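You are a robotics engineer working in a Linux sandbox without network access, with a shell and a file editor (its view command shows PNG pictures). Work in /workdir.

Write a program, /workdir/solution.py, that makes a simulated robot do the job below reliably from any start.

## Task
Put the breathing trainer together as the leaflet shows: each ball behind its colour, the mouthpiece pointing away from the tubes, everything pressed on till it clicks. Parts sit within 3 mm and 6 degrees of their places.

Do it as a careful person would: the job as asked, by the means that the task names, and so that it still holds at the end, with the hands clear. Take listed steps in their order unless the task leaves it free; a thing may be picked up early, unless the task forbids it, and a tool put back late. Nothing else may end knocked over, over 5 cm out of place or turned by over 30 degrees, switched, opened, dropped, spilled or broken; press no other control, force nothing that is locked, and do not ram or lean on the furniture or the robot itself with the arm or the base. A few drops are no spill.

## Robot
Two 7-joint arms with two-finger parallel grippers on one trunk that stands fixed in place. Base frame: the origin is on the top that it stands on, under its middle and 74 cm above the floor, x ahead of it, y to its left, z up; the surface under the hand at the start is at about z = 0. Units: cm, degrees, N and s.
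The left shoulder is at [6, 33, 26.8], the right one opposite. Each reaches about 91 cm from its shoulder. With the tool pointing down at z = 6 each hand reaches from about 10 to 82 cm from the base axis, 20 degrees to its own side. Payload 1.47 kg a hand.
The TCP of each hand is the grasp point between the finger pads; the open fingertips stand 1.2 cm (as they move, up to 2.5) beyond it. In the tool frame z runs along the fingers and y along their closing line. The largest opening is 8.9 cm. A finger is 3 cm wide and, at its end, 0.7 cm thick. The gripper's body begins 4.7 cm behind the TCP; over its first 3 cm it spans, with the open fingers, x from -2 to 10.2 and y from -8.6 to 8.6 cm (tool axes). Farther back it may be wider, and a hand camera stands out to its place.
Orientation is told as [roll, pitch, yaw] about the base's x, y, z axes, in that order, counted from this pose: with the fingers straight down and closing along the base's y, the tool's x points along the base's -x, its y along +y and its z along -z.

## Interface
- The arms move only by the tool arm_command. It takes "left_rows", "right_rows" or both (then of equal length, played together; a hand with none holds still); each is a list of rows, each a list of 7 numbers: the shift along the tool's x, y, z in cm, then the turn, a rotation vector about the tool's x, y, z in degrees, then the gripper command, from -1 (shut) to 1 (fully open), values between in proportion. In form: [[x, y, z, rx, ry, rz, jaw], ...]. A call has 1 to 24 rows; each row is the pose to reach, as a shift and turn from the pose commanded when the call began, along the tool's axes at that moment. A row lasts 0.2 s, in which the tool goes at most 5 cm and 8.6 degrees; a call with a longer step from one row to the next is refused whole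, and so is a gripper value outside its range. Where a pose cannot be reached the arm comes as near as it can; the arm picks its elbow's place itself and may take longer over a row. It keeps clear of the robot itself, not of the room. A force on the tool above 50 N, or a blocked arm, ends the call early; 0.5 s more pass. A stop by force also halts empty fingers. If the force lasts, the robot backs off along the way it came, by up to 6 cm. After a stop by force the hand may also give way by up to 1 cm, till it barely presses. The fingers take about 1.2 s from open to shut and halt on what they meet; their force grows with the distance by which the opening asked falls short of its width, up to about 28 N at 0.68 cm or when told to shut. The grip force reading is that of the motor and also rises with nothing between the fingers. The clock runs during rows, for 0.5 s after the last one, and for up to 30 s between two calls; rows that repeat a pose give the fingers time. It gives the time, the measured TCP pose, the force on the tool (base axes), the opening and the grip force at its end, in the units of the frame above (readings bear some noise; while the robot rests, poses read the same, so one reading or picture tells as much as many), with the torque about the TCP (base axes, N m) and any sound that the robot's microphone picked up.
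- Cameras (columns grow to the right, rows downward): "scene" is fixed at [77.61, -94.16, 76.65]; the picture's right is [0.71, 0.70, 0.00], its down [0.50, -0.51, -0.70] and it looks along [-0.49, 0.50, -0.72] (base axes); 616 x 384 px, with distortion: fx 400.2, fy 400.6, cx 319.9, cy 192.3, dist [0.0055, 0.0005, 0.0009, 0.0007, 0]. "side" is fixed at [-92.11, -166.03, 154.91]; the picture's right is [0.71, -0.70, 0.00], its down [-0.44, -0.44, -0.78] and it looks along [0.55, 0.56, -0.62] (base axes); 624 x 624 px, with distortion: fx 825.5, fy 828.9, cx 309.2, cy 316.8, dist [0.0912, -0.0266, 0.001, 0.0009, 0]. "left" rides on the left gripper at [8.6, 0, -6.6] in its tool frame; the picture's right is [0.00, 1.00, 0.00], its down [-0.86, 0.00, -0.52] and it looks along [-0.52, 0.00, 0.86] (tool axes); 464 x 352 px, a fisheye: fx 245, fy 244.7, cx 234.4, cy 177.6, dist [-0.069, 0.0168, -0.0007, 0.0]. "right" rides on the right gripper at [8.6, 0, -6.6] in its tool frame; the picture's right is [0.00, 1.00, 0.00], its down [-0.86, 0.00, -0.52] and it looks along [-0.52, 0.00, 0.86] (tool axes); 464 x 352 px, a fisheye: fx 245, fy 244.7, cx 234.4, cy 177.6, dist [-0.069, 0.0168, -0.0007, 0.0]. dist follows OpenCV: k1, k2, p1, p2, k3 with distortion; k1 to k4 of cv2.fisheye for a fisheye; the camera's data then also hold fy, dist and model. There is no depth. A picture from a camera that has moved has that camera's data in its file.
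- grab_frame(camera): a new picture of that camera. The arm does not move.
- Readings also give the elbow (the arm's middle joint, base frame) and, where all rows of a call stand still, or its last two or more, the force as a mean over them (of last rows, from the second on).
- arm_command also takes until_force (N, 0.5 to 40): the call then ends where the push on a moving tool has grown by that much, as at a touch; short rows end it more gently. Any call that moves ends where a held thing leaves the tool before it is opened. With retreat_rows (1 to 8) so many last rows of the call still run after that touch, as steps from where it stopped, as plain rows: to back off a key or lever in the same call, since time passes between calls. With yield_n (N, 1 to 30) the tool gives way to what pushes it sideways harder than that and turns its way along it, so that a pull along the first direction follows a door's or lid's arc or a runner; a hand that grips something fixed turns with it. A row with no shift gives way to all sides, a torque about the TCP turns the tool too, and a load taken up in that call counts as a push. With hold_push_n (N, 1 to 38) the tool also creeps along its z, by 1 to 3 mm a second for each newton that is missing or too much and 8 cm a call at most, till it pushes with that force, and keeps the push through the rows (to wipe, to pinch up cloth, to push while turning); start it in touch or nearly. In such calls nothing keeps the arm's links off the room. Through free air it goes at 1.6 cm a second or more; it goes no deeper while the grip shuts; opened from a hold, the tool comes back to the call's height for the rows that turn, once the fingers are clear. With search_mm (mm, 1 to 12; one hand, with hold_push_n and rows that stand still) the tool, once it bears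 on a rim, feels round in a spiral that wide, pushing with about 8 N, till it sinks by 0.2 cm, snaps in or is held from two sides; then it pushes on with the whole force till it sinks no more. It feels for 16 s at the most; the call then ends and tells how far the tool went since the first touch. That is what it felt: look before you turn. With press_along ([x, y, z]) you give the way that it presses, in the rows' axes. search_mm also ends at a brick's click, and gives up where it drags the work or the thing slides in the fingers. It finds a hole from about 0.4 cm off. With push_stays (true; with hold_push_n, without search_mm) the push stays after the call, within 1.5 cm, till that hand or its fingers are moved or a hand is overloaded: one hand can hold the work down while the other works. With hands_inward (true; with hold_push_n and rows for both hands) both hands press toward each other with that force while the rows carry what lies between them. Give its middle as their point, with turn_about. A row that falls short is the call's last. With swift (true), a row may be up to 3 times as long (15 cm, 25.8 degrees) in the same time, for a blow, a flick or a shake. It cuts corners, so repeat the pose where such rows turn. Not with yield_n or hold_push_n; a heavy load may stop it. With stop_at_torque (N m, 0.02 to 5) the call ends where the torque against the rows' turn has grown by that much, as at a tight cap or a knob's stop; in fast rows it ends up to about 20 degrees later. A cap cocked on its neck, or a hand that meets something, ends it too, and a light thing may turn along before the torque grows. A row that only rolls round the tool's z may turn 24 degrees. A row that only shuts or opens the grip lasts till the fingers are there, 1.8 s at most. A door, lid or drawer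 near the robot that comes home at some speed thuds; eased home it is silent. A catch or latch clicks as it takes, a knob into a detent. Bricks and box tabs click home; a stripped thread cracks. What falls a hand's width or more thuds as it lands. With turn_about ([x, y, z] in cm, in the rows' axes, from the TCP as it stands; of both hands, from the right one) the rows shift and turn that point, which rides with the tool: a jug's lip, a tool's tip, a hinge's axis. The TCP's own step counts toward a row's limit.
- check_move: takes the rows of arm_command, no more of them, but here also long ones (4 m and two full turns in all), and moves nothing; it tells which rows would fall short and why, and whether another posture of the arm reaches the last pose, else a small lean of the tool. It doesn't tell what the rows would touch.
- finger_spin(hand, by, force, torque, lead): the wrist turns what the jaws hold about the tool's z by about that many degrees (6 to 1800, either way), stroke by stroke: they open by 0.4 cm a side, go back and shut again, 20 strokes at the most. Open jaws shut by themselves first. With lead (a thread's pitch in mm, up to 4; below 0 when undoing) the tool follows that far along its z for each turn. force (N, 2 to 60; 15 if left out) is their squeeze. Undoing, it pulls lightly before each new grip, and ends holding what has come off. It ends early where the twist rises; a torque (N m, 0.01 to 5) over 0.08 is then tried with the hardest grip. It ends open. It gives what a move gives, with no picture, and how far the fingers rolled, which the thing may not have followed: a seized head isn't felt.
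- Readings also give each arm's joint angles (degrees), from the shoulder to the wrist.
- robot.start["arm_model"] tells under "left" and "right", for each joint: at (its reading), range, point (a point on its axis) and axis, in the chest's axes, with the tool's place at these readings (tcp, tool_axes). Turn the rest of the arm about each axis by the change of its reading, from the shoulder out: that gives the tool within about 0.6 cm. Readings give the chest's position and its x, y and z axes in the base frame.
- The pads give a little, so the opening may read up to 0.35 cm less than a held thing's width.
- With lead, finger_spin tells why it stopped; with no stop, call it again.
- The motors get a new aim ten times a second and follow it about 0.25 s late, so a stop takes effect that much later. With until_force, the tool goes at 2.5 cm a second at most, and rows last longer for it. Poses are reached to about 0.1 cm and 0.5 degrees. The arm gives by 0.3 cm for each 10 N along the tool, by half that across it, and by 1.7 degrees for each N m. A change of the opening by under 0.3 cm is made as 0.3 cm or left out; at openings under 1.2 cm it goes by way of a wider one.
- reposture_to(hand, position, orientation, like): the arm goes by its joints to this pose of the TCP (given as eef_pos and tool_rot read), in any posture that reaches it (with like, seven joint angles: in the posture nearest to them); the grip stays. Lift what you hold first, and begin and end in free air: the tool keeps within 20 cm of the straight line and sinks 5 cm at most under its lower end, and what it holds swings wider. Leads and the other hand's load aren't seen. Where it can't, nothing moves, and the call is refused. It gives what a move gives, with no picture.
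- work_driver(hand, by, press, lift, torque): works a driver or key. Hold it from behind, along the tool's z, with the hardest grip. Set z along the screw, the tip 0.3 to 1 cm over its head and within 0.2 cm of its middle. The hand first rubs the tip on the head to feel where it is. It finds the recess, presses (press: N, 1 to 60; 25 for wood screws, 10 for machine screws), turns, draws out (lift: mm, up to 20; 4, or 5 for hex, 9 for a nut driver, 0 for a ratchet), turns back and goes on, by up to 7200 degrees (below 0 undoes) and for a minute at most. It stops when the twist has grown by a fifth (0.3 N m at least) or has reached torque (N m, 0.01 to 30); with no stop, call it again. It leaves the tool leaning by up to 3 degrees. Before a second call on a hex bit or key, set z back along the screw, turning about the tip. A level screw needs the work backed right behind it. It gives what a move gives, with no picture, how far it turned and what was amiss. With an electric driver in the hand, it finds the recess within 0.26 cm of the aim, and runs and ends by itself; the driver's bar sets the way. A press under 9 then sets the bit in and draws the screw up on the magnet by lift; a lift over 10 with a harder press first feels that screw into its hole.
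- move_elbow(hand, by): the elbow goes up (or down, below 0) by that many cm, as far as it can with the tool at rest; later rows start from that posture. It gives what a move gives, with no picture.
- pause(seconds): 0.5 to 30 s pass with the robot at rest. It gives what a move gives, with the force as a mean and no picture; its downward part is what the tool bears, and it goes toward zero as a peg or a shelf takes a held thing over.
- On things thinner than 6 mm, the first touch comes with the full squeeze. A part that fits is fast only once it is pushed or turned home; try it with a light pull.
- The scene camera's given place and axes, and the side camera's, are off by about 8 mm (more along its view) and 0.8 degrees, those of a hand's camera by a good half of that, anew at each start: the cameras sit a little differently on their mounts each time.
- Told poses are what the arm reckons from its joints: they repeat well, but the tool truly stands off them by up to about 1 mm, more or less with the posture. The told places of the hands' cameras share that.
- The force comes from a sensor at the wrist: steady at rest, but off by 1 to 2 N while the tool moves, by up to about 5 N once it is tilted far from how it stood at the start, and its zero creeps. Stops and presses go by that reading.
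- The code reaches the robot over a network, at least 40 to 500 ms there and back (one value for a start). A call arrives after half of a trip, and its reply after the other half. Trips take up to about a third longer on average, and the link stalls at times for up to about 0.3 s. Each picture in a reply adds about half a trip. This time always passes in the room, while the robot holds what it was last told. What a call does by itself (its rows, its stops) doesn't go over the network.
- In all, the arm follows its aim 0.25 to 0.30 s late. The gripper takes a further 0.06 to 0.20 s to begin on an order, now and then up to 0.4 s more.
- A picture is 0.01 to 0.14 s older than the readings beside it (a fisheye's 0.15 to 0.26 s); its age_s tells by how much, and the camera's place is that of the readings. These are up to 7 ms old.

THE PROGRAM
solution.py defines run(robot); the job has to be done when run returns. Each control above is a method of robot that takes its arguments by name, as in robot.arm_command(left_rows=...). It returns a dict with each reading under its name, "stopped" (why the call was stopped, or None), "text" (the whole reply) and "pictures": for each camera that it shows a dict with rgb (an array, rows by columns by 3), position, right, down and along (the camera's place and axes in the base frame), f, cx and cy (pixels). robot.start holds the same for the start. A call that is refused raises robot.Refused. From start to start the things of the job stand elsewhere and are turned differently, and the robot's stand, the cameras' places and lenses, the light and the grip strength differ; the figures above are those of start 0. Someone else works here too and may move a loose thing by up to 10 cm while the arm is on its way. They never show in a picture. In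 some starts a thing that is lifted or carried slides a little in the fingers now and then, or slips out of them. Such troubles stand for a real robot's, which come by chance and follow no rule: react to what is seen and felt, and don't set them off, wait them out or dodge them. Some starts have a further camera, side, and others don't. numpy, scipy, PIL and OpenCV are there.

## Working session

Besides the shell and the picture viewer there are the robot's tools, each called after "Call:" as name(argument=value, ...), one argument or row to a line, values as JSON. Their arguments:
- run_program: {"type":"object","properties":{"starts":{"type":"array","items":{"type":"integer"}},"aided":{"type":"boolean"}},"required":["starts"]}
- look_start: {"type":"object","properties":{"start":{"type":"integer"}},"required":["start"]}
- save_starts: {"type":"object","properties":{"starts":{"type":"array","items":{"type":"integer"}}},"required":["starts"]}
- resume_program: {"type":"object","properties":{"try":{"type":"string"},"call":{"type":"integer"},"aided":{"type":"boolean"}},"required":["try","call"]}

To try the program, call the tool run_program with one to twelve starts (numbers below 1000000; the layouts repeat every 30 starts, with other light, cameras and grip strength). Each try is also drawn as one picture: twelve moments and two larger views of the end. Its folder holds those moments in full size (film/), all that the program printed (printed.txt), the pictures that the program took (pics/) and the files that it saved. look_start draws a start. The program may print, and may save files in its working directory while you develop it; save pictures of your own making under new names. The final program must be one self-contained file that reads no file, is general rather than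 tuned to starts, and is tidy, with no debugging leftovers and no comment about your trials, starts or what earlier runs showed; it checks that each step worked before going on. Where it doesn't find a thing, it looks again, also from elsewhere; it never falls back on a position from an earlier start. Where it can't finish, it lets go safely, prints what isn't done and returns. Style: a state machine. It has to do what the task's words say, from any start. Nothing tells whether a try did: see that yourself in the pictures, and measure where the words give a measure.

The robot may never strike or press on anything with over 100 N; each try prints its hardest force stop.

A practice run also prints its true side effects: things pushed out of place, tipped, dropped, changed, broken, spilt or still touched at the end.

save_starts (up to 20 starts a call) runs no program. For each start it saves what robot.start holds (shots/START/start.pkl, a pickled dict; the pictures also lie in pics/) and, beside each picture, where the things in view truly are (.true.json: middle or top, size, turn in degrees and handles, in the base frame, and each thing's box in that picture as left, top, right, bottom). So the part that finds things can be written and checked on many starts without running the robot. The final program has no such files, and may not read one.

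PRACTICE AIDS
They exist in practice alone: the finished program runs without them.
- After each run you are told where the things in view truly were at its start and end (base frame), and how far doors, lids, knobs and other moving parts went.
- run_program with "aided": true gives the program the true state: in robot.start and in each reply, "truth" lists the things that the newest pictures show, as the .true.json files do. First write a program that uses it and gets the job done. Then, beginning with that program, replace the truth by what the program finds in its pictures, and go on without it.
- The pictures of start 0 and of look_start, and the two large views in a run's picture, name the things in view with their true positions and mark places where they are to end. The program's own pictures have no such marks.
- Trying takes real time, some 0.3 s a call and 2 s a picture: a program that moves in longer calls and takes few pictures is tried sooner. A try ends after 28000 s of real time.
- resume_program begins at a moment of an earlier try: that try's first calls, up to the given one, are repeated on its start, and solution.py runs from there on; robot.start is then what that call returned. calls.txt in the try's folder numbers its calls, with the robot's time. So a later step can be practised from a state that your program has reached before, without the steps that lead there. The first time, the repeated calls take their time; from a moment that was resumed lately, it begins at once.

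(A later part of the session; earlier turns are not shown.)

```bash
cd /workdir; cat src/h_job.py
```

```text
# ---------------------------------------------------------------- the job

SURVEY_SPOTS = ((26, -74), (33, -56), (24, -38), (33, -20), (24, -2), (30, 12))
EXTRA_FORCES = (5, 8, 13)
DRAG_FORCE = 15
PROBES_A_TRY = 5
MOST_TRIES = 4
MOST_SETBACKS = 14


class State(Enum):
    PREPARE = auto()
    SURVEY = auto()
    STUDY_BASE = auto()
    FIND_LEAFLET = auto()
    CHOOSE = auto()
    FIND = auto()
    VERIFY = auto()
    NUDGE = auto()
    PICK = auto()
    CARRY = auto()
    ALIGN = auto()
    DROP_IN = auto()
    FEEL = auto()
    SQUARE_UP = auto()
    PRESS_ON = auto()
    SET_DOWN = auto()
    CHECK = auto()
    PUSH_HOME = auto()
    STUDY_SEAT = auto()
    REFASTEN = auto()
    RECOVER = auto()
    INSPECT = auto()
    GIVE_UP = auto()
    DONE = auto()


def outward(point):
    """The heading at which the camera stands beyond a point, seen from the arm's foot."""
    return bearing(np.subtract(point[:2], SHOULDER[:2]))


def dot_colours(base, views):
    """The colours of the base's three dots, in the order of the sockets."""
    dots = apply(base.pose, [(*dot, DOT_TOP) for dot in DOTS])
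    strength = {colour: sum(read(view.channel(colour), view.pixels(dots)).clip(0) for view in views)
                for colour in COLOURS}
    return max(permutations(COLOURS), key=lambda order: sum(strength[colour][i] for i, colour in enumerate(order)))


class Job:
    """The state machine. Each state is a method that returns the next state."""

    def __init__(self, robot):
        self.robot, self.arm, self.lens, self.scene = robot, Arm(robot), Lens(robot.start), Scene()
        self.survey_views = []
        self.steps = []
        self.plan = None
        self.hold = None
        self.place = None
        self.sought = None
        self.searches = {}
        self.doubted = None
        self.dropped = False
        self.maybe_in_seat = False
        self.setbacks = 0
        self.failed = []
        self.tries = 0
        self.presses = 0

    def run(self):
        state = State.PREPARE
        while state is not State.DONE:
            try:
                state = getattr(self, state.name.lower())()
            except (Trouble, self.robot.Refused) as trouble:
                print(f"{state.name.lower()}: {trouble}")
                self.setbacks += 1
                state = State.RECOVER if self.setbacks <= MOST_SETBACKS else State.GIVE_UP

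    # ---- helpers

    @property
    def step(self):
        return self.steps[len(self.scene.seated)]

    @property
    def base(self):
        return self.scene.of_kind(BASE)[0]

    def wanted(self, kind):
        """How many things of a kind should be lying about."""
        left = sum(step.kind is kind for step in self.steps[len(self.scene.seated):])
        held = bool(self.hold) and self.plan.thing.kind is kind
        return (1 if kind is BASE or kind is TRAY else left) - held

    def hand(self):
        gap = round(self.arm.gap, 1)
        return laden(gap, self.hold.kind, self.hold.pose) if self.hold else hand_balls(gap)

    def way_obstacles(self):
        low = self.hold and carry_height(self.hold.kind) < TALLEST
        return Obstacles(self.scene.solids()) if low else self.scene.overhead()

    def swing_to(self, joints):
        travel(self.arm, joints, self.hand(), self.way_obstacles())

    def rise(self):
        """Goes straight up till the hand and its load are over everything."""
        rise = max(rise_for(self.arm.tool, self.hand(), carry_height(self.hold.kind) if self.hold else TALLEST),
                   rise_for(self.arm.tool, hand_balls(round(self.arm.gap, 1)), TALLEST))
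        if rise > 0.3:
            self.arm.reach(shifted(self.arm.tool, UP * rise), within=1.0)

    def look(self, in_doubt=False):
        """Takes a picture, and with it measures how a held part sits."""
        view = View(self.arm.picture(), self.lens, self.arm.gap)
        if self.hold:
            self.hold.update(view, self.scene.blockers(), in_doubt)
            view.blockers += bodies_at(view.tool @ self.hold.pose, self.hold.kind.shape)
        return view

    def look_at(self, point, headings, distance, slant):
        """The views of a point from about each of the headings, as far as the arm can get there."""
        views = []
        for heading in headings:
            for joints in view_postures(point, heading, distance, slant, self.hand(), self.way_obstacles())[:15:5]:
                with suppress(NoWay):
                    self.swing_to(joints)
                    views.append(self.look())
                    break
        return views

    def look_at_seat(self, headings):
        """Views of the present step's seat, from headings in the base's frame."""
        centre = apply(self.base.pose @ self.step.seat, self.step.kind.shape[0].centre)
        views = self.look_at(centre, np.add(bearing(self.base.pose[:3, 0]), headings), 22, 40)
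        self.follow(self.base, views)
        return views

    def look_over_table(self, aside=0):
        spots = SURVEY_SPOTS if self.arm.tool[1, 3] < SHOULDER[1] else SURVEY_SPOTS[::-1]
        return [view for spot in spots for view in self.look_at(np.r_[spot, 0], [outward(spot) / 2 + aside], 42, 0)]

    def search(self, places):
        """Ever wider looks for something that may be at one of some places, as (views, area) pairs."""
        for headings, place in product(np.array([(-50, 50), (140, -140)]), places):
            yield self.look_at(np.r_[place[:2], 4], outward(place) + headings, 27, 22), around(place, 16)
        yield self.look_over_table(), TABLE_AREA
        cells = self.scene.grid.points()[10::22, 10::22][ndimage.maximum_filter(self.scene.bare, 9)[10::22, 10::22]]
        for cell in sorted(cells[cells[:, 0] < 50], key=lambda cell: norm(cell - (places or cells)[0])):
            yield self.look_at(cell + 4 * UP, [outward(cell)], 28, 15), around(cell, 13)

    def miss(self, thing):
        """Forgets a thing that is not where it was, and has it looked for. A false find counts as no setback."""
        self.scene.forget(thing)
        if thing.is_sure:
            self.searches.pop(thing.kind.name, None)
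        else:
            self.setbacks -= 1
        raise Trouble(f"the {thing.kind.name} is not where it was")

    def follow(self, thing, views):
        """Measures a thing anew; the last of the views must show it."""
        if not self.scene.track(thing, views):
            self.miss(thing)

    def aim(self):
        """The tool pose that brings the held part to its place."""
        return (self.base.pose if self.plan.to_seat else np.eye(4)) @ self.place @ inv(self.hold.pose)

    def height(self):
        """How far the held part is above its place."""
        return self.arm.tool[2, 3] - self.aim()[2, 3]

    def let_go(self):
        self.arm.ease_off()
        width, self.hold = self.hold.grip.width, None
        self.arm.open_to(width + RELEASE)
        self.rise()

    def push_on(self, step):
        """Presses with the shut fingertips on the part in a step's seat, if they can get at it."""
        kind, self.arm.clicked = step.kind, False
        visit = plan_push(kind, self.base.pose @ step.seat, Obstacles(self.scene.solids()))
        if visit:
            place = inv(self.base.pose) @ visit.tool
            self.arm.open_to(0)
            self.swing_to(visit.hover)
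            self.follow(self.base, [self.look()])
            self.arm.reach(shifted(self.base.pose @ place, UP * kind.entry), TOUCH)
            self.arm.sink(kind.entry + 1.0, kind.force + EXTRA_FORCES[-1])
            self.rise()

    def put_off_step(self):
        """Moves the present step behind the others for the same kind of part."""
        now = len(self.scene.seated)
        self.steps.insert(now + self.wanted(self.step.kind), self.steps.pop(now))

    def step_done(self):
        self.scene.seated.append(self.step)
        self.dropped, self.maybe_in_seat, self.setbacks, self.failed = False, False, 0, []
        return State.CHOOSE

    # ---- states

    def prepare(self):
        self.arm.rise_and_park_left()
        return State.SURVEY

    def survey(self):
        views = self.survey_views = self.look_over_table()
        self.lens.cast = colour_cast(views)
        self.scene.map_table(views)
        self.scene.update(views, TABLE_AREA, [(BASE, 1)])
        return State.CHOOSE

    def study_base(self):
        """Looks at the base from all round, to learn the dots' colours and how the camera sits."""
        base, views = self.base, []
        for heading, distance, slant in ((-170, 24, 20), (-90, 24, 20), (0, 24, 20), (-90, 38, 0)):
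            views += self.look_at(base.centre, [bearing(base.pose[:3, 0]) + heading], distance, slant)
        fit = fit_shape(BASE.shape, base.pose, views, ON_FLOOR, spans=(32, 24, 16, 12, 8, 4, 3, 2), calibrate=True)
        if not believable(BASE, fit, 1.45):
            self.lens.offset = np.eye(4)
            self.miss(base)
        base.pose = fit.pose
        self.steps = leaflet_steps(dot_colours(base, views))
        kinds = [TRAY, COVER, FILTER, MOUTHPIECE, *BALLS.values()]
        self.scene.update(self.survey_views, TABLE_AREA, [(kind, 1) for kind in kinds])
        return State.FIND_LEAFLET if self.scene.stands is UNKNOWN_STANDS else State.CHOOSE

    def find_leaflet(self):
        """Maps the table again from other places. Till the leaflet is found, the whole back of the table is shunned."""
        self.scene.map_table(self.survey_views + self.look_over_table(aside=45))
        return State.CHOOSE

    def choose(self):
        if self.setbacks > MOST_SETBACKS:
            return State.GIVE_UP
        if not self.scene.of_kind(BASE) and not (self.hold and self.plan.thing.kind is BASE):
            self.sought = BASE
            return State.FIND
        if not self.steps:
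            return State.STUDY_BASE
        if self.hold:
            return State.CARRY
        if self.maybe_in_seat:
            return State.CHECK
        if self.arm.popped:
            return State.REFASTEN
        if len(self.scene.seated) == len(self.steps):
            return State.INSPECT
        things = self.scene.of_kind(self.step.kind)
        if self.dropped or not things:
            self.sought, self.dropped = self.step.kind, False
            return State.FIND
        things.sort(key=lambda thing: apart(thing.pose, self.base.pose))
        for thing in things:
            self.plan = (thing.is_sure or thing.is_upright) and plan_next(self.scene, thing, self.steps, self.failed)
            if not (thing.is_sure or self.plan and self.plan.to_seat):
                self.doubted = thing
                return State.VERIFY
            if self.plan:
                return State.PICK if self.plan.route.grip.width else State.NUDGE
        self.miss(things[0])

    def find(self):
        """Goes on with the search for a kind of thing; it is begun afresh after each pick."""
        name = self.sought.name
        kinds = [BASE, TRAY, COVER, FILTER, MOUTHPIECE, *BALLS.values(), TUBE] if self.steps else [BASE]
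        places = [self.scene.last_seen[name]] if name in self.scene.last_seen else []
        if TRAY_TOP in self.sought.rests[0].floors:
            places += [tray.centre for tray in self.scene.of_kind(TRAY)]
        search = self.searches.pop(name, None) or self.search(places)
        for views, area in search:
            self.scene.update(views, area, [(kind, self.wanted(kind)) for kind in kinds])
            if self.scene.of_kind(self.sought):
                self.searches[name] = search
                return State.CHOOSE
        self.searches.clear()
        self.scene.mirages.clear()
        self.setbacks += MOST_SETBACKS // 3
        raise Trouble(f"the {name} is nowhere to be seen")

    def verify(self):
        """Has a close look at a thing before anything is moved for its sake."""
        thing = self.doubted
        views = self.look_at(thing.centre, outward(thing.centre) + np.array([-100, 0, 100]), 20, 22)
        if not self.scene.study(thing, views):
            self.miss(thing)
        return State.CHOOSE

    def nudge(self):
        """Pushes or draws a part along the table, out of a place where the fingers cannot take it."""
        thing, route = self.plan.thing, self.plan.route
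        shift = route.place.tool[:3, 3] - route.pick.tool[:3, 3]
        self.arm.open_to(0)
        self.swing_to(route.pick.hover)
        self.follow(thing, [self.look()])
        self.arm.land(route.pick.tool)
        if route.grip is ON_TOP:
            self.arm.bear_down(route.grip.sink, np.zeros(3))
            self.arm.glide(shifted(self.arm.tool, shift), DRAG_FORCE)
        else:
            self.arm.glide(shifted(self.arm.tool, shift), TOUCH)
            self.arm.glide(shifted(self.arm.tool, -unit(shift) / 2), TOUCH)
        thing.pose = shifted(thing.pose, (self.arm.tool - route.pick.tool)[:3, 3] * (1, 1, 0))
        thing.is_sure, self.doubted = False, thing
        self.setbacks += 1
        self.rise()
        return State.VERIFY

    def pick(self):
        thing, route = self.plan.thing, self.plan.route
        hold = inv(route.pick.tool) @ route.pick.part
        self.failed.append(route.pick.tool)
        self.arm.open_to(route.grip.width + OPENING)
        self.swing_to(route.pick.hover)
        views = [self.look()]
        self.follow(thing, views)
        if apart(thing.pose @ inv(hold), route.pick.tool) > 0.8:
            raise Trouble(f"the {thing.kind.name} has shifted")
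        top = skin(put(thing.pose, route.kind.solids))[:, 2].max()
        tool = thing.pose @ inv(hold)
        self.arm.reach(shifted(tool, UP * rise_for(tool, self.hand(), top - 0.5)), TOUCH)
        self.follow(thing, views + [self.look()])
        self.arm.land(thing.pose @ inv(hold))
        self.arm.close_on(route.grip.width, 0.04 if thing.kind.form == "ball" else 0.3)
        self.failed.pop()
        hold = inv(self.arm.tool) @ thing.pose
        hold = shifted(hold, apply(hold, route.grip.point) * (0, -1, 0))
        self.hold = Hold(route, hold, self.look(), self.scene.blockers(thing))
        self.tries = self.presses = 0
        self.scene.take(thing)
        self.searches.clear()
        self.rise()
        return State.CARRY

    def carry(self):
        """Takes the held part over its place. One that was pressed in vain is offered another seat, if there is one."""
        self.look(in_doubt=self.tries > 0)
        if self.presses:
            self.put_off_step()
        self.tries, self.presses = self.tries + 1, 0
        hold, route, visit = self.hold, self.plan.route, None
        goal = self.base.pose @ self.step.release if self.plan.to_seat else route.place.part
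        if self.tries <= MOST_TRIES and not self.arm.popped:
            obstacles = Obstacles(self.scene.solids())
            visit = plan_place(hold.kind, hold.grip, hold.pose, goal, obstacles, SLACK, self.failed)
        if not visit:
            self.plan = self.plan._replace(to_seat=False)
            back = route.pick._replace(part=route.pick.tool @ hold.pose)
            visit = self.tries <= MOST_TRIES + 2 and plan_parking(self.scene, hold, self.arm.tool[:3, 3]) or back
        self.failed.append(visit.tool)
        self.place = inv(self.base.pose) @ visit.part if self.plan.to_seat else visit.part
        self.swing_to(visit.hover)
        return State.ALIGN if self.plan.to_seat else State.SET_DOWN

    def align(self):
        kind, hovering = self.step.kind, self.aim()
        views = [self.look()]
        self.follow(self.base, views)
        if norm(step_between(hovering, self.aim()) * (1, 1, 1, 0.15, 0.15, 0.15)) > 1.2:
            raise Trouble(f"the base or the {kind.name} has shifted")
        self.arm.reach(shifted(self.aim(), UP * (kind.entry + 1.4)), TOUCH)
        self.follow(self.base, views + [self.look()])
        return State.FEEL if kind.force else State.DROP_IN

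    def drop_in(self):
        self.arm.land(self.aim())
        self.follow(self.base, [self.look()])
        if apart(self.arm.tool, self.aim()) > 0.6:
            raise Trouble(f"the {self.hold.kind.name} is not over its tube")
        self.maybe_in_seat = True
        self.let_go()
        return State.CHECK

    def feel(self):
        """Lowers the part at one spot after another till it enters its seat."""
        kind, probes = self.step.kind, []
        self.arm.clicked, rim = False, kind.entry
        for _ in range(PROBES_A_TRY * self.tries):
            tip = self.hold.pose[:3, 3]
            over = shifted(self.aim(), np.r_[next_probe(probes), rim + (0.4 if probes else 0.75)])
            self.arm.reach(over, TOUCH, within=0.08, tip=tip)
            bearing_point = self.arm.bear_down(self.height() + 0.5, tip)
            if self.height() < -0.7:
                raise Trouble(f"the {kind.name} met nothing at its seat")
            if self.arm.popped:
                raise Trouble("a part has come loose")
            if self.arm.clicked or self.height() < rim - ENTERED:
                return State.SQUARE_UP if self.hold.grip.rolls and not self.arm.clicked else State.PRESS_ON
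            place = apply(self.arm.tool, tip) - apply(self.aim(), tip)
            probes.append(Probe(place[:2], place[2], bearing_point * kind.hint))
            rim = max(rim, place[2])
            self.arm.glide(shifted(self.arm.tool, UP * (rim + 0.7 - self.height())))
            self.look()
        raise Trouble(f"the {kind.name} did not find its seat")

    def square_up(self):
        """Turns an entered part about its foot till it stands straight and points the right way."""
        kind = self.step.kind
        for _ in range(4):
            self.arm.ease_off()
            self.follow(self.base, [self.look()])
            part = self.arm.tool @ self.hold.pose
            miss = step_between(self.base.pose @ self.place, part)
            entered = norm(miss[:2]) < 0.5 and miss[2] < kind.entry - ENTERED / 2 and norm(miss[3:5]) < 8
            if self.arm.clicked or entered and norm(miss[3:]) < 2:
                return State.PRESS_ON
            if not entered:
                raise Trouble(f"the {kind.name} is not in its seat")
            self.arm.glide(part @ pose(turn=rot_vector(-miss[3:])) @ inv(self.hold.pose))
        raise Trouble(f"the {kind.name} does not stand straight")

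    def press_on(self):
        """Presses, harder each time, till the part clicks."""
        kind = self.step.kind
        if not self.arm.clicked and self.presses < len(EXTRA_FORCES):
            force = kind.force + EXTRA_FORCES[self.presses]
            self.presses += 1
            self.arm.sink(max(self.height(), 0) + 0.15, force - max(self.arm.force[2], 0))
            if not self.arm.clicked:
                return State.SQUARE_UP
        if not self.arm.clicked and self.wanted(kind):
            raise Trouble(f"the {kind.name} does not click in this seat")
        self.maybe_in_seat = True
        self.let_go()
        return self.step_done() if self.arm.clicked else State.CHECK

    def set_down(self):
        thing = self.plan.thing
        self.look()
        self.arm.reach(shifted(self.aim(), UP * 2), TOUCH)
        self.look()
        if self.arm.glide(shifted(self.aim(), UP * 0.7), TOUCH) and not self.arm.sink(2.0, 2.5):
            raise Trouble(f"the {thing.kind.name} did not come to rest")
        thing.pose = self.place
        self.scene.add(thing)
        self.setbacks += 1
        self.failed.pop()
        self.doubted, is_doubtful = thing, thing.kind is not BASE and not self.hold.was_seen
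        self.let_go()
        return State.VERIFY if is_doubtful else State.CHOOSE

    def check(self):
        """Looks whether a part that has left the hand without a click is in its seat."""
        if any(self.scene.shows_in_seat(self.step, self.look_at_seat([heading])) for heading in (-90, -120)):
            return State.PUSH_HOME if self.step.kind.force else self.step_done()
        return State.STUDY_SEAT

    def push_home(self):
        """Presses on a part that stands in its seat."""
        self.setbacks += 1
        self.push_on(self.step)
        return self.step_done() if self.arm.clicked else State.STUDY_SEAT

    def study_seat(self):
        """Looks whether a part that is not home is stuck at its seat, and so has to be taken out again."""
        step = self.step
        if step.kind.force:
            self.scene.spot_stuck(step, self.look_at_seat([-145, -35]))
        self.scene.last_seen.setdefault(step.kind.name, apply(self.base.pose, step.seat[:3, 3]))
        self.maybe_in_seat = False
        return State.CHOOSE

    def refasten(self):
        """Presses once more on each seated part that can be got at, since one of them has come loose."""
        for step in self.scene.seated:
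            if step.kind.force:
                self.push_on(step)
        self.arm.popped = False
        return State.CHOOSE

    def recover(self):
        slipped = self.hold and not self.arm.held_width
        if slipped:
            self.scene.last_seen[self.plan.thing.kind.name] = apply(self.arm.tool, self.hold.pose[:3, 3])
            self.hold, self.dropped, self.maybe_in_seat = None, True, self.plan.to_seat
        if slipped or not self.hold and self.arm.jaw == -1 and self.arm.gap > 0.5:
            self.arm.open_to(self.arm.gap + RELEASE)
        try:
            self.rise()
        except Trouble:
            self.arm.glide(shifted(self.arm.tool, rot_z(outward(self.arm.tool[:3, 3])) @ ALONG_X), TOUCH)
            raise
        return State.CHOOSE if self.survey_views else State.PREPARE

    def inspect(self):
        """Looks the whole trainer over."""
        views = self.look_at(self.base.centre + 5 * UP, bearing(self.base.pose[:3, 0]) + np.array([-130, -50]), 24, 35)
        self.follow(self.base, views)
        doubtful = ", ".join(step.name for step in self.steps if not self.scene.shows_in_seat(step, views))
        print("All steps are made." + f" The last look could not confirm: {doubtful}." * bool(doubtful))
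        return State.DONE

    def give_up(self):
        """Puts down what is held, takes the hand clear and tells what is left."""
        with suppress(Trouble, self.robot.Refused):
            visit = self.hold and self.arm.held_width and plan_parking(self.scene, self.hold, self.arm.tool[:3, 3])
            if visit:
                self.rise()
                self.swing_to(visit.hover)
        with suppress(Trouble, self.robot.Refused):
            if self.hold and self.arm.held_width:
                self.arm.glide(shifted(self.arm.tool, -UP * self.arm.tool[2, 3]), touch=3)
        with suppress(Trouble, self.robot.Refused):
            self.hold = None
            self.arm.open_to(self.arm.gap + RELEASE)
            self.rise()
        print("Not done:", ", ".join(step.name for step in self.steps[len(self.scene.seated):]) or "everything")
        return State.DONE


def run(robot):
    Job(robot).run()
```

```bash
cd /workdir; cat dev/t_fall.py dev/truthscene.py dev/core.py dev/replay.py; tail -50 runs/058_start322/log.txt | cut -c1-220
```

```text
from truthscene import *
import time,sys
from multiprocessing import Pool
def one(a):
    s,ki,ri=a; rng=np.random.default_rng(s*100+ki*10+ri)
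    sc=scene_of(s)
    if sc.stands is None:
        sheet=level(47,-45,0,0)@pose(turn=rot_y(LEAFLET_TILT)); sc.stands=put(sheet,[box(12,LEAFLET_WIDTH+2,0,LEAFLET_LENGTH,6)])
    ys=[t.pose[1,3] for t in sc.loose]; g=sc.grid; sc.bare=(g.y>min(ys)-6)&(g.y<max(ys)+8)&(g.x<46)
    steps=leaflet_steps(COLOURS); t0=time.time()
    for st in steps[:ki]: sc.loose.remove(sc.of_kind(st.kind)[0]); sc.seated.append(st)
    kind=steps[ki].kind; th=sc.of_kind(kind)[0]; sc.loose.remove(th); c=th.centre; base=sc.of_kind(BASE)[0]
    while True:
        p=c+(base.centre-c)*rng.uniform(0,.6)+rng.normal(0,5,3); th=Thing(kind,level(*p[:2],0,rng.uniform(0,360))@kind.rests[ri].pose)
        if Obstacles(sc.solids()).distance(skin(put(th.pose,kind.solids))+(0,0,.1)).min()>0: break
    sc.loose.append(th); out=[]; at=th.centre
    for k in range(6):
        P=plan_next(sc,th,steps,())
        if not P: out.append('NONE'); break
        t,r=P.thing,P.route
        if P.to_seat: break
        t.pose=r.place.part; out.append('%s%d(%d>%d)'%(r.kind.name[0],[x is rest_of(t.kind,t.pose) for x in t.kind.rests].index(True),between(r.pick.tool[:3,2],-UP),between(r.place.tool[:3,2],-UP)))
    return '%s r%d s%d (%.0f,%.0f) %.0fs '%(kind.name,ri,s,*at[:2],time.time()-t0)+' '.join(out)
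if __name__=='__main__':
    st=leaflet_steps(COLOURS); n=int(sys.argv[1]); o=int(sys.argv[2]); jobs=[((7*ki+3*ri+11*k+o)%30,ki,ri) for ki in map(int,sys.argv[3:] or (1,6,7,8)) for ri in range(len(st[ki].kind.rests)) for k in range(n)]
    for l in Pool(2).imap(one,jobs): print(l,flush=True)
from core import *
import json,glob
def truth_of(s):
    T={}
    for f in glob.glob(f'/workdir/shots/{s}/pics/*.true.json'):
        d=json.load(open(f)); d=d if isinstance(d,list) else d.get('things',d)
        for t in d:
            if 'size' in t: T[(t['name'],round(t['centre'][0]),round(t['centre'][1]))]=t
    return list(T.values())
def true_thing(t):
    n=t['name']; c=np.array(t['centre'],float); y=t.get('yaw',0)
    if n=='trainer base': return Thing(BASE,level(c[0],c[1],c[2]-6.85,y))
    if n=='peg drainer': return Thing(TRAY,level(c[0],c[1],0,y))
    if n=='clear tube': return Thing(TUBE,level(c[0],c[1],c[2]-5.75))
    if 'ball' in n: return Thing(BALLS[n.split()[0]],level(*c))
    if n=='trainer cover': return Thing(COVER,level(c[0],c[1],c[2]-.9,y))
    if n=='air filter': return Thing(FILTER,level(c[0],c[1],c[2]-1.92))
    if n=='mouthpiece':
        if t['tilt']>45: return Thing(MOUTHPIECE,level(c[0],c[1],0,y+171)@MOUTHPIECE.rests[1].pose)
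        return Thing(MOUTHPIECE,level(*c,y)@pose((0,1.05,-1.55)))
def scene_of(s):
    sc=Scene(); T=truth_of(s); sc.stands=None
    for t in T:
        th=true_thing(t)
        if th: sc.loose.append(th)
        if t['name']=='leaflet':
            sheet=level(*t['centre'][:2],0,t['yaw']+90)@level(-10.3)@pose(turn=rot_y(LEAFLET_TILT))
            sc.stands=put(sheet,[box(12,LEAFLET_WIDTH+2,0,LEAFLET_LENGTH,6)])
    return sc
import sys; sys.path.insert(0,'/workdir/dev')
import build
open('/tmp/core_built.py','w').write(build.source())
exec(compile(build.source(),'/tmp/core_built.py','exec'))
np.set_printoptions(precision=2,suppress=True,linewidth=160)
from vis import *
from truthscene import true_thing
KN={'tube':'clear tube','cover':'trainer cover','filter':'air filter','base':'trainer base'}
def episodes(run):
    """(kind name, [pick views], [held views]) from a log"""
    V=views_of(run); txt=open(f'/workdir/runs/{run}/log.txt').read().split('\n'); out=[]; cur=None
    for i,l in enumerate(txt):
        m=re.match(r"   plan \('([a-z ]+)'",l)
        if m: name=m[1]
        m=re.match(r'PICK call (\d+)',l)
        if m: n0=int(m[1])
        if l.startswith('   hold0'):
            ns=[n for n in V if n>n0][:3]; cur=(name,[V[n] for n in ns[:2]],[V[ns[2]]]); out.append(cur)
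        m=re.match(r'   hold .* n (\d+)$',l)
        if m: cur[2].append(V[int(m[1])])
    return out
def near_true(v,name):
    T=true(v,KN.get(name,name))
    return min(T,key=lambda t:norm(apply(inv(v.tool),t['centre'])-(0,0,4))) if T else None
def true_blockers(v,but):
    out=[]
    for t in v.truth:
        th=t is not but and true_thing(t)
        if th and th.kind is not TRAY: out+=bodies_at(th.pose,th.kind.shape)
    return out
def common(run):
    E=np.array([m.split() for m in re.findall(r'track base True .* err \[(.*?)\]',open(f'/workdir/runs/{run}/log.txt').read())],float)
    return np.median(E,0)
   spot mouthpiece 3 views [0.86 0.85 0.57 0.50 0.41]  ['at [25.84 -53.78 1.49]']
   study mouthpiece True 3 views [0.88 0.88 0.88 0.87 0.87]  at [25.85 -53.78 1.50]
CHOOSE call 791 t None cpu 9240
   plan None
   !! Trouble the mouthpiece is not where it was | call 791 tool [27.46 -52.69 21.82] gap 0.0 None None
RECOVER call 791 t None cpu 10351
CHOOSE call 791 t None cpu 10351
FIND call 791 t None cpu 10351
   spot mouthpiece 2 views [0.99 0.98 0.56 0.46 0.45]  ['at [25.84 -53.74 1.47]']
CHOOSE call 797 t None cpu 10353
VERIFY call 797 t None cpu 10353
   spot mouthpiece 3 views [0.88 0.85 0.63 0.46 0.39]  ['at [25.84 -53.78 1.50]']
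   study mouthpiece True 3 views [0.89 0.88 0.88 0.88 0.88]  at [25.84 -53.78 1.49]
CHOOSE call 806 t None cpu 10360
   plan None
   !! Trouble the mouthpiece is not where it was | call 806 tool [27.46 -52.69 21.87] gap 0.0 None None
RECOVER call 806 t None cpu 11441
CHOOSE call 806 t None cpu 11441
FIND call 806 t None cpu 11441
   spot mouthpiece 2 views [0.94 0.89 0.60 0.45 0.44]  ['at [25.84 -53.76 1.48]']
CHOOSE call 812 t None cpu 11443
VERIFY call 812 t None cpu 11443
   spot mouthpiece 3 views [0.91 0.89 0.66 0.47 0.46]  ['at [25.86 -53.79 1.50]']
   study mouthpiece True 3 views [0.92 0.91 0.91 0.91 0.91]  at [25.85 -53.79 1.50]
CHOOSE call 821 t None cpu 11450
   plan None
   !! Trouble the mouthpiece is not where it was | call 821 tool [27.47 -52.69 21.89] gap 0.0 None None
RECOVER call 821 t None cpu 12503
CHOOSE call 821 t None cpu 12503
FIND call 821 t None cpu 12503
   spot mouthpiece 2 views [0.98 0.98 0.60 0.47 0.46]  ['at [25.85 -53.77 1.48]']
CHOOSE call 827 t None cpu 12505
VERIFY call 827 t None cpu 12505
   spot mouthpiece 3 views [0.87 0.84 0.69 0.47 0.44]  ['at [25.84 -53.77 1.49]']
   study mouthpiece True 3 views [0.90 0.89 0.87 0.87 0.86]  at [25.84 -53.77 1.49]
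CHOOSE call 836 t None cpu 12512
   plan None
   !! Trouble the mouthpiece is not where it was | call 836 tool [27.43 -52.73 21.84] gap 0.0 None None
RECOVER call 836 t None cpu 13578
CHOOSE call 836 t None cpu 13578
FIND call 836 t None cpu 13578
   spot mouthpiece 2 views [0.98 0.97 0.61 0.46 0.44]  ['at [25.83 -53.75 1.46]']
CHOOSE call 842 t None cpu 13579
VERIFY call 842 t None cpu 13579
   spot mouthpiece 3 views [0.90 0.84 0.71 0.47 0.47]  ['at [25.84 -53.75 1.49]']
   study mouthpiece True 3 views [0.90 0.89 0.89 0.88 0.88]  at [25.85 -53.75 1.49]
CHOOSE call 851 t None cpu 13586
   plan None
   !! Trouble the mouthpiece is not where it was | call 851 tool [27.44 -52.68 21.89] gap 0.0 None None
GIVE_UP call 851 t None cpu 14644
```

```bash
cd /workdir; grep -n "slip\|left the\|!!" runs/058_start322/log.txt | head -8 | cut -c1-200; awk '/CHOOSE call 6[0-9][0-9]/{f=1} f' runs/058_start322/log.txt | head -90 | cut -c1-200; ls runs/058_start322 runs/058_start322/pics | head -30; cat dev/hook_log.py | head -80
```

```text
167:   !! Trouble the part slipped out of the fingers | call 312 tool [35.28 -43.05 18.73] gap 0.0 None [0.2, 0.4, -0.2]
200:   !! Trouble the cover is not where it was | call 376 tool [36.76 -35.26 22.00] gap 0.0 None None
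217:   !! Trouble the cover is not where it was | call 409 tool [36.47 -35.53 22.02] gap 0.0 None None
231:   !! Trouble the hand met something on its way down | call 444 tool [39.31 -42.24 3.36] gap 5.6 stopped in row 2 (right hand): the force on the tool changed by as much as was asked; the commanded
336:   !! Trouble the part slipped out of the fingers | call 651 tool [25.77 -54.18 9.06] gap 2.28 stopped in row 6 (right hand): the held thing left the tool; the commanded pose is now the measured o
354:   !! Trouble the mouthpiece is not where it was | call 686 tool [27.49 -52.65 21.83] gap 0.0 None None
365:   !! Trouble the mouthpiece is not where it was | call 701 tool [27.43 -52.72 21.85] gap 0.0 None None
376:   !! Trouble the mouthpiece is not where it was | call 716 tool [27.52 -52.71 21.86] gap 0.0 None None
CHOOSE call 605 t None cpu 137
   plan ('mouthpiece', False, 'lean 11>12 cost 19.8', '[20.28 -48.29 1.35]', '[24.00 -51.68 1.38]')
PICK call 605 t None cpu 142
   track mouthpiece True 0.96/66 at [19.11 -49.70 1.29]
   track mouthpiece True 0.97/112 0.96/175 0.96/177 at [19.13 -49.69 1.29]
   closed 3.12 27.5 [-0.5, 0.0, 0.4]
   hold0 0.92/111 0.88 bias [-0.09 -0.31 -0.06 -1.64 0.01 -0.11] at [19.14 -49.87 1.25]
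CARRY call 618 t 1048.2 cpu 142
   hold same 0.87 at [19.07 -49.86 17.25] n 620
SET_DOWN call 621 t 1052.3 cpu 142
   hold same 0.91 at [25.16 -53.41 17.33] n 623
   hold same 0.88 at [25.25 -53.50 3.37] n 626
CHOOSE call 630 t 1069.5 cpu 142
   plan ('mouthpiece', False, 'lean 58>36 cost 12.9', '[24.00 -51.68 1.38]', '[24.00 -54.00 0.00]')
PICK call 630 t 1069.5 cpu 143
   track mouthpiece True 0.84/51 at [25.17 -53.45 1.28]
   track mouthpiece True 0.93/85 0.90/137 0.90/137 at [25.05 -53.45 1.31]
   closed 4.52 26.5 [-1.1, 0.8, -1.5]
   hold0 0.78/82 0.89 bias [-0.00 -0.14 0.15 0.21 -0.13 -0.27] at [25.25 -53.54 1.39]
CARRY call 644 t 1093.1 cpu 143
   hold same 0.88 at [25.24 -53.52 17.49] n 646
SET_DOWN call 648 t 1099.2 cpu 143
   hold same 0.89 at [24.75 -55.09 17.60] n 650
   !! Trouble the part slipped out of the fingers | call 651 tool [25.77 -54.18 9.06] gap 2.28 stopped in row 6 (right hand): the held thing left the tool; the commanded pose is now the measured one [
RECOVER call 651 t 1105.0 cpu 143
CHOOSE call 653 t 1108.4 cpu 143
FIND call 653 t 1108.4 cpu 143
   spot mouthpiece 2 views [0.92 0.92 0.59 0.54 0.54]  ['at [29.69 -57.32 1.52]']
CHOOSE call 659 t None cpu 145
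VERIFY call 659 t None cpu 145
   spot mouthpiece 3 views [0.99 0.96 0.61 0.53 0.42]  ['at [29.64 -57.38 1.50]']
   study mouthpiece True 3 views [0.99 0.99 0.99 0.99 0.99]  at [29.63 -57.37 1.49]
CHOOSE call 668 t None cpu 153
   plan ('mouthpiece', False, 'lean 0>0 cost 0.0', '[29.95 -58.31 3.08]', '[25.36 -54.45 3.08]')
NUDGE call 668 t None cpu 1231
   track mouthpiece True 0.96/46 at [29.68 -57.35 1.49]
VERIFY call 677 t 1183.0 cpu 1232
   spot mouthpiece 3 views [0.89 0.89 0.67 0.47 0.41]  ['at [25.85 -53.79 1.50]']
   study mouthpiece True 3 views [0.91 0.91 0.90 0.89 0.89]  at [25.84 -53.79 1.49]
CHOOSE call 686 t None cpu 1238
   plan None
   !! Trouble the mouthpiece is not where it was | call 686 tool [27.49 -52.65 21.83] gap 0.0 None None
RECOVER call 686 t None cpu 2444
CHOOSE call 686 t None cpu 2444
FIND call 686 t None cpu 2444
   spot mouthpiece 2 views [0.95 0.94 0.61 0.53 0.44]  ['at [25.82 -53.76 1.45]']
CHOOSE call 692 t None cpu 2446
VERIFY call 692 t None cpu 2446
   spot mouthpiece 3 views [0.89 0.84 0.70 0.47 0.43]  ['at [25.85 -53.79 1.49]']
   study mouthpiece True 3 views [0.91 0.91 0.91 0.91 0.90]  at [25.86 -53.79 1.49]
CHOOSE call 701 t None cpu 2454
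   plan None
   !! Trouble the mouthpiece is not where it was | call 701 tool [27.43 -52.72 21.85] gap 0.0 None None
RECOVER call 701 t None cpu 3528
CHOOSE call 701 t None cpu 3528
FIND call 701 t None cpu 3528
   spot mouthpiece 2 views [0.98 0.95 0.60 0.49 0.45]  ['at [25.86 -53.75 1.48]']
CHOOSE call 707 t None cpu 3529
VERIFY call 707 t None cpu 3529
   spot mouthpiece 3 views [0.92 0.88 0.74 0.43 0.43]  ['at [25.85 -53.78 1.49]']
   study mouthpiece True 3 views [0.92 0.92 0.92 0.92 0.91]  at [25.85 -53.78 1.49]
CHOOSE call 716 t None cpu 3537
   plan None
   !! Trouble the mouthpiece is not where it was | call 716 tool [27.52 -52.71 21.86] gap 0.0 None None
RECOVER call 716 t None cpu 4610
CHOOSE call 716 t None cpu 4610
FIND call 716 t None cpu 4610
   spot mouthpiece 2 views [0.94 0.94 0.56 0.52 0.44]  ['at [25.82 -53.75 1.45]']
CHOOSE call 722 t None cpu 4612
VERIFY call 722 t None cpu 4612
   spot mouthpiece 3 views [0.90 0.83 0.71 0.47 0.37]  ['at [25.85 -53.76 1.49]']
   study mouthpiece True 3 views [0.90 0.87 0.87 0.87 0.87]  at [25.85 -53.75 1.49]
CHOOSE call 731 t None cpu 4621
   plan None
   !! Trouble the mouthpiece is not where it was | call 731 tool [27.43 -52.69 21.79] gap 0.0 None None
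RECOVER call 731 t None cpu 5752
CHOOSE call 731 t None cpu 5752
FIND call 731 t None cpu 5752
   spot mouthpiece 2 views [0.99 0.98 0.61 0.52 0.46]  ['at [25.84 -53.77 1.48]']
CHOOSE call 737 t None cpu 5754
VERIFY call 737 t None cpu 5754
   spot mouthpiece 3 views [0.89 0.84 0.67 0.46 0.35]  ['at [25.85 -53.77 1.50]']
   study mouthpiece True 3 views [0.90 0.89 0.89 0.89 0.89]  at [25.84 -53.77 1.50]
CHOOSE call 746 t None cpu 5761
   plan None
   !! Trouble the mouthpiece is not where it was | call 746 tool [27.48 -52.71 21.83] gap 0.0 None None
RECOVER call 746 t None cpu 6929
CHOOSE call 746 t None cpu 6929
FIND call 746 t None cpu 6929
   spot mouthpiece 2 views [0.97 0.95 0.61 0.48 0.48]  ['at [25.82 -53.77 1.46]']
runs/058_start322:
calls.pkl
calls.txt
film
film.png
log.txt
pics
printed.txt
solution.py

runs/058_start322/pics:
000_left.json
000_left.png
000_right.json
000_right.png
000_scene.json
000_scene.png
000_side.json
000_side.png
010_right.json
010_right.png
013_right.json
013_right.png
017_right.json
017_right.png
020_right.json
020_right.png
024_right.json
024_right.png
027_right.json
import pickle, time, traceback, sys
class Recorder:
    def __init__(s, robot):
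        s.r=robot; s.start=robot.start; s.Refused=robot.Refused; s.f=open('calls.pkl','wb'); s.n=0; s.last=robot.start; s.truth=robot.start.get('truth') or []
        pickle.dump(robot.start,s.f)
    def __getattr__(s,name):
        def call(**kw):
            s.n+=1
            try: r=getattr(s.r,name)(**kw)
            except s.Refused as e:
                pickle.dump((name,kw,str(e)),s.f); s.f.flush(); raise
            pickle.dump((name,kw,{k:v for k,v in r.items() if k!='pictures' or name=='grab_frame'}),s.f); s.f.flush()
            s.last=r
            if 'pop' in ''.join(re.findall('heard:.*',r.get('text',''))): L('   !! POP | call',s.n)
            if name=='grab_frame': s.truth=r.get('truth') or []
            return r
        return call
LOG=open('log.txt','w')
def L(*a): print(*a,file=LOG,flush=True)
TN={'base':'trainer base','tray':'peg drainer','tube':'clear tube','cover':'trainer cover','filter':'air filter'}
TC={'base':(0,0,6.85),'tray':(0,0,1),'tube':(0,0,5.75),'cover':(0,0,.9),'filter':(0,0,1.92),'mouthpiece':(0,-1.05,1.55)}
def f2(v): return '['+' '.join('%.2f'%x for x in v)+']'
def terr(kind,F,axes=np.eye(3)):
    c=apply(F,TC.get(kind.name,(0,0,0))); T=[t for t in REC.truth if t['name']==TN.get(kind.name,kind.name)]
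    if not T: return 'at '+f2(c)
    t=min(T,key=lambda t:norm(c-t['centre']))
    return 'err '+f2((c-t['centre'])@axes)+(' dyaw %.1f'%wrap(bearing(F[:3,0])-t['yaw']) if not kind.form and t['tilt']<20 else '')+(' tilt %.1f/%d'%(between(F[:3,2],UP),t['tilt']) if kind.form!='ball' and kind.name!='base' else '')
def wrapf(owner,name,after):
    f=getattr(owner,name) if not isinstance(owner,dict) else owner[name]
    def g(*a,**k):
        r=f(*a,**k); after(r,*a,**k); return r
    if isinstance(owner,dict): owner[name]=g
    else: setattr(owner,name,g)
LASTFIT=[]
wrapf(globals(),'fit_shape',lambda r,*a,**k:LASTFIT.append(r))
def scores(n): 
    s=' '.join('%.2f/%d'%(f.score,f.seen) for f in LASTFIT[-n:]); LASTFIT.clear(); return s
wrapf(Scene,'track',lambda r,s,t,v:L('   track',t.kind.name,r,scores(3),terr(t.kind,t.pose)))
wrapf(Scene,'spot',lambda r,s,k,v,a:L('   spot',k.name,len(v),'views',f2(sorted([f.score for f in LASTFIT],reverse=True)[:5]),scores(1)and'',[terr(k,t.pose) for t in r[:4]]))
def seatlog(r,s,st,v):
    seat=s.of_kind(BASE)[0].pose@st.seat
    if st.kind.form=='ball':
        P=apply(seat,np.vstack([circle(0.3,0.3),circle(0.6,0.3)]))
        return L('   inseat',st.name,r,f2([np.median(read(w.channel('paint'),w.pixels(P))) for w in v]),terr(st.kind,seat))
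    F=LASTFIT[-1].pose; L('   inseat',st.name,r,scores(1),f2(step_between(seat,F)),terr(st.kind,F))
wrapf(Scene,'shows_in_seat',seatlog)
wrapf(Scene,'spot_stuck',lambda r,s,st,v:L('   stuck',len(v),'views',f2(sorted([f.score for f in LASTFIT],reverse=True)[:5]),scores(1)and'',[f2(step_between(s.of_kind(BASE)[0].pose@st.seat,t.pose)) for t in s.loose if t.is_stuck]))
wrapf(Scene,'study',lambda r,s,t,v:L('   study',t.kind.name,r,len(v),'views',f2(sorted([f.score for f in LASTFIT],reverse=True)[:5]),scores(1)and'',terr(t.kind,t.pose)))
wrapf(Scene,'map_table',lambda r,s,v:L('   leaflet',[f2(apply(o.frame,(-6,0,-15.5))) for o in s.stands],[t['centre'] for t in REC.truth if t['name']=='leaflet']))
def dmove(h,a,b):
    return f2(np.r_[apply(b,h.grip.point)-apply(a,h.grip.point),np.degrees(Rotation.from_matrix(b[:3,:3]@a[:3,:3].T).as_rotvec())])
_init=Hold.__init__; _upd=Hold.update
def hinit(h,route,frame,v,bl):
    _init(h,route,frame,v,bl); L('   hold0',scores(1),'%.2f'%h.first_match,'bias',dmove(h,h.pose,h.bias@h.pose),terr(h.kind,v.tool@h.pose,v.tool[:3,:3]))
def hupd(h,v,bl,d):
    LASTFIT.clear(); old=h.pose; m=h._match(v,bl); _upd(h,v,bl,d); n=len(LASTFIT)
    if not n: return L('   hold same',m and '%.2f'%m,terr(h.kind,v.tool@h.pose,v.tool[:3,:3]),'n',REC.n)
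    f=LASTFIT[0]; LASTFIT.clear(); n=(n,round(float(m),2))
    L('   hold',n,'%.2f/%d'%(f.score,f.seen),'saw',dmove(h,old,inv(h.bias)@inv(v.tool)@f.pose),'' if old is h.pose else 'SLID '+dmove(h,old,h.pose),'gap',JOB.arm.gap,terr(h.kind,v.tool@h.pose,v.tool[:3,:3]),'n',REC.n)
Hold.__init__=hinit; Hold.update=hupd
wrapf(globals(),'plan_next',lambda r,*a:L('   plan',r and (r.thing.kind.name,r.to_seat,'lean %d>%d cost %.1f'%(between(r.route.pick.tool[:3,2],-UP),between(r.route.place.tool[:3,2],-UP),r.route.cost),f2(r.route.pick.part[:3,3]),f2(r.route.place.part[:3,3]))))
def short(a): return f2(apply(a.tool,JOB.hold.pose[:3,3])-apply(JOB.aim(),JOB.hold.pose[:3,3])) if JOB.hold else f2(a.tool[:3,3])
wrapf(Arm,'sink',lambda r,a,*b:b[1]>2.6 and L('   sink',r,f2(b),'short',short(a),'F',REC.last['right_ft_force'],re.findall('heard:.*',REC.last['text']),'n',REC.n))
wrapf(Arm,'bear_down',lambda r,a,*b:L('   bear 0 short',short(a),'cop',f2(r),'F',REC.last['right_ft_force'],'snap'*a.clicked,'n',REC.n))
wrapf(Job,'follow',lambda r,j,t,v:sys._getframe(2).f_code.co_name=='square_up' and L('   off_seat',f2(step_between(j.base.pose@j.place,j.arm.tool@j.hold.pose))))
wrapf(Arm,'close_on',lambda r,a,*w:L('   closed',a.gap,REC.last['right_finger_force'],REC.last['right_ft_force']))
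wrapf(Job,'study_base',lambda r,j:L('   lens',f2(step_between(np.eye(4),j.lens.offset)),f2(j.lens.cast),terr(BASE,j.base.pose),[s.name for s in j.steps[3:6]]))
def logged(name):
    f=getattr(Job,name)
    def g(s):
        L(name.upper(),'call',REC.n,'t',REC.last.get('t'),'cpu %.0f'%time.process_time()); LASTFIT.clear()
        try: return f(s)
        except Exception as e:
            L('   !!',type(e).__name__,e,'| call',REC.n,'tool',f2(s.arm.tool[:3,3]),'gap',s.arm.gap,REC.last.get('stopped'),REC.last.get('right_ft_force'))
            if not isinstance(e,(Trouble,REC.Refused)): L(traceback.format_exc())
            raise
    setattr(Job,name,g)
for st in State:
    if st is not State.DONE: logged(st.name.lower())
def run(robot):
```

```bash
cd /workdir; cat src/b_body.py; sed -n 1,143p src/a_geometry.py | grep -n "^def \|^class " 
```

```text
# ---------------------------------------------------------------- the robot's body

SHOULDER = np.array([6.0, -33.0, 26.8])
UPPER_ARM = np.array([5.25, 0.0, 29.3])
FOREARM = np.array([-7.75, 0.0, 34.25])
HAND = np.array([-7.6, 0.0, 24.68])
JOINT_LOW = np.array([-165, -110, -60, 5, -130, 8, -163])
JOINT_HIGH = np.array([165, 110, 60, 176, 130, 170, 163])
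RAISED_JOINTS = np.array([-22.0, 0.0, 112.0, 0.0, 90.0])
CAMERA = pose((8.6, 0.0, -6.6), rot_y(-31.1) @ rot_z(90))
WIDEST_GAP = 8.9
PAD_HALF_WIDTH = 1.5

ROBOT_SOLIDS = [
    cylinder(4.9, 0, 32, 6, -33), cylinder(6.4, 0, 1.6, 6, -33), box(5, 6, 0, 6, -1, -33),
    cylinder(9, 14, 62, 6, 33), cylinder(6.4, 0, 14, 6, 33), cylinder(8, 14, 45, 8.6, 40),
    cylinder(5.2, 0, 7.5), box(22, 5.2, 7, 10.2, -3.6),
    Solid(pose((-11, 0, 53.5), rot_y(-14.8)), (0.0, 0.0, 45.0), 2.4),
]

# The robot does not let its hand into this space round the arm's foot.
KEEP_OUT = Obstacles([cylinder(6.3, 0, 32, 6, -33), cylinder(6.6, 0, 17.2, 6.5, -33.3),
                      cylinder(6.9, 3, 10.5, 7.4, -33)])

# Balls (x, y, z, radius) that fill the links, by the number of the joint that carries them.
SHOULDER_BALLS = {2: [(0, 7.5, 0, 4.7), (0, 7.5, 4, 4.7), (0, 7, 8, 4.7), (0, 0, 6, 4.3), (0, 3, 12, 4.5),
                      (0, 0, 16, 4.5), (0, 0, 21, 4.5)]}
ARM_BALLS = {4: [(0, 0, 0, 4.6), (0, -7, 0, 4.6), (-4, -6, 7, 4.2), (-7.75, 0, 14, 4.2)],
             5: [(0, 0, -15, 4.0), (0, -3, -10, 4.0), (0, -5.5, -5, 3.8), (0, -5.5, 0, 3.8)],
             6: [(0, 0, 0, 4.0), (-7.6, 0, -1, 4.2), (-7.6, 0, 4, 4.0)]}


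def tool_turn(heading, lean=0.0):
    """Fingers down, the camera toward the heading, the wrist leaning toward the camera's side."""
    return rot_z(heading) @ rot_y(lean) @ np.diag([1.0, -1.0, -1.0])


def link_poses(joints):
    """The pose of each link of the right arm; the last one is the tool's."""
    turns = [np.eye(3)]
    for number, angle in enumerate(joints + np.r_[np.zeros(6), 180]):
        turns.append(turns[-1] @ (rot_y if number % 2 else rot_z)(angle))
    elbow = SHOULDER + turns[3] @ UPPER_ARM
    wrist = elbow + turns[4] @ FOREARM
    origins = [SHOULDER] * 3 + [elbow] * 2 + [wrist] * 2 + [wrist + turns[6] @ HAND]
    return [pose(origin, turn) for origin, turn in zip(origins, turns)]


def posture(tool):
    """The least twisted joint angles that give this tool pose, or None."""
    q7 = np.arange(-162.0, 163.0, 2.0)
    hand = tool[:3, :3] @ rot_z(-q7 - 180)
    reach = tool[:3, 3] - hand @ HAND - SHOULDER
    upper, fore = norm(UPPER_ARM), norm(FOREARM)
    bend = ((reach ** 2).sum(axis=1) - upper ** 2 - fore ** 2) / (2 * upper * fore)
    q4 = np.degrees(np.arccos(bend.clip(-1, 1)) + np.arctan2(*UPPER_ARM[::2]) - np.arctan2(*FOREARM[::2]))
    in_forearm = rot_y(-q4) @ UPPER_ARM + FOREARM
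    in_hand = np.einsum("nji,nj->ni", hand, reach)
    share = in_forearm[:, 2] / np.hypot(in_hand[:, 0], in_hand[:, 2])
    solvable = (abs(bend) < 1) & (abs(share) < 1)
    found = []
    for branch in (1, -1):
        q6 = wrap(np.degrees(np.arctan2(-in_hand[:, 0], in_hand[:, 2]) + branch * np.arccos(share.clip(-1, 1))))
        q5 = wrap(bearing(in_forearm.T) - bearing(np.einsum("nij,nj->in", rot_y(q6), in_hand)))
        turn = hand @ rot_y(-q6) @ rot_z(-q5) @ rot_y(-q4)
        sign = np.where(turn[:, 2, 0] < 0, 1, -1)
        q1 = bearing(sign * turn[:, :2, 2].T)
        q2 = sign * np.degrees(np.arccos(turn[:, 2, 2].clip(-1, 1)))
        q3 = bearing([-sign * turn[:, 2, 0], sign * turn[:, 2, 1]])
        joints = np.c_[q1, q2, q3, q4, q5, q6, q7]
        found += list(joints[solvable & ((joints > JOINT_LOW) & (joints < JOINT_HIGH)).all(axis=1)])
    return found[np.argmin(strain(np.array(found)))] if found else None


def strain(joints):
    """How awkward a posture is; 0 is at ease."""
    size = abs(joints.T)
    return (2 * (size[1] - 72).clip(0) + size[2] + 3 * (size[3] - 168).clip(0) + 0.3 * size[4]
            + 2 * (25 - size[5]).clip(0) + 2 * (size[6] - 135).clip(0)) / 40


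def tip_reach(gap):
    """How far the fingertips stand beyond the TCP at an opening."""
    return np.sqrt(5.5 ** 2 - (gap / 2 - 0.9) ** 2) - 3.0


@lru_cache(maxsize=None)
def hand_balls(gap):
    """Balls (x, y, z, radius, wanted clearance) that fill the hand, in the tool's frame."""
    half, tip = gap / 2, tip_reach(gap)
    elbow_y, elbow_z = 3.6 + 0.81 * half, -3.8 - 0.67 * half
    quarter = [(x, half + y, tip, 0, 0.12) for x in (0, PAD_HALF_WIDTH) for y in (0, 0.7)]
    quarter += [(x, half + r, tip - back, r, 0.15) for x, r, back in (
        (0.4, 0.4, 0.6), (1.1, 0.4, 0.6), (0.3, 0.55, 1.4), (0.95, 0.55, 1.4),
        (0, 0.65, 2.3), (0.85, 0.65, 2.3), (0, 0.7, 3.3), (0.8, 0.7, 3.3))]
    quarter += [(0.5, y, z, 1.2, 0.3) for y, z in np.linspace((half + 1.3, tip - 4.7), (elbow_y, elbow_z), 3)]
    quarter += [(0.5, (elbow_y + 3.5) / 2, elbow_z - 1.8, 1.3, 0.3), (0, 1, -6.7, 2.1, 0.4), (0, 3, -6.7, 2.1, 0.4),
                (0, 2, -10, 3.1, 0.5), (0, 1.3, -14, 3.7, 0.8), (0, 0, -18, 4.0, 1.0)]
    balls = {(sx * x, sy * y, *rest) for x, y, *rest in quarter for sx in (1, -1) for sy in (1, -1)}
    balls |= {(-5.2, y, z, 0.6, 0.5) for y in (-1.2, 1.2) for z in (-8.2, -10.8)}
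    balls |= {(8.9, 0, -8, 1.9, 0.6), (6.8, 0, -9.6, 1.4, 0.6), (4.8, 0, -11, 1.4, 0.6)}
    return np.array(sorted(balls), float)


def link_balls(links, table):
    return np.vstack([np.c_[apply(links[number], np.array(balls)[:, :3]), np.array(balls)[:, 3]]
                      for number, balls in table.items()])


def hand_room(tools, balls, obstacles):
    """The clearance to spare at each of some tool poses; below 0 there is too little."""
    tools = np.array(tools)
    points = np.einsum("nij,kj->nki", tools[:, :3, :3], balls[:, :3]) + tools[:, None, :3, 3]
    needed = balls[:, 3] + balls[:, 4]
    to_table = (points[..., 2] - needed).min(axis=1)
    room = (obstacles.distance(points) - needed).min(axis=1)
    return np.where(to_table < 0, np.minimum(to_table, room), room)


def arm_room(joints, balls, obstacles):
    """The clearance to spare between the arm and the room, and between its own two ends."""
    links = link_poses(joints)
    arm, shoulder = link_balls(links, ARM_BALLS), link_balls(links, SHOULDER_BALLS)
    to_room = np.minimum(obstacles.distance(arm[:, :3]), arm[:, 2]) - arm[:, 3] - 1.2
    far_end = np.vstack([arm[-5:], np.c_[apply(links[7], balls[:, :3]), balls[:, 3]]])
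    to_self = norm(far_end[:, None, :3] - shoulder[:, :3], axis=2) - far_end[:, 3:] - shoulder[:, 3] - 1.0
    return min(to_room.min(), to_self.min())


21:class Trouble(Exception):
30:def rot_z(angle):
37:def rot_y(angle):
44:def rot_vector(vector):
48:def pose(position=(0, 0, 0), turn=np.eye(3)):
54:def level(x=0.0, y=0.0, z=0.0, yaw=0.0):
58:def shifted(frame, shift):
62:def apply(frame, points):
66:def unit(vectors):
70:def bearing(vector):
74:def wrap(angle):
78:def between(first, second):
83:def apart(first, second):
88:def step_between(first, second):
94:def circle(radius, z=0.0, x=0.0, y=0.0, count=32):
103:def box(length, width, bottom, top, x=0.0, y=0.0):
107:def cylinder(radius, bottom, top, x=0.0, y=0.0):
111:def put(frame, solids):
115:def skin(solids, spacing=1.3):
126:class Obstacles:
```

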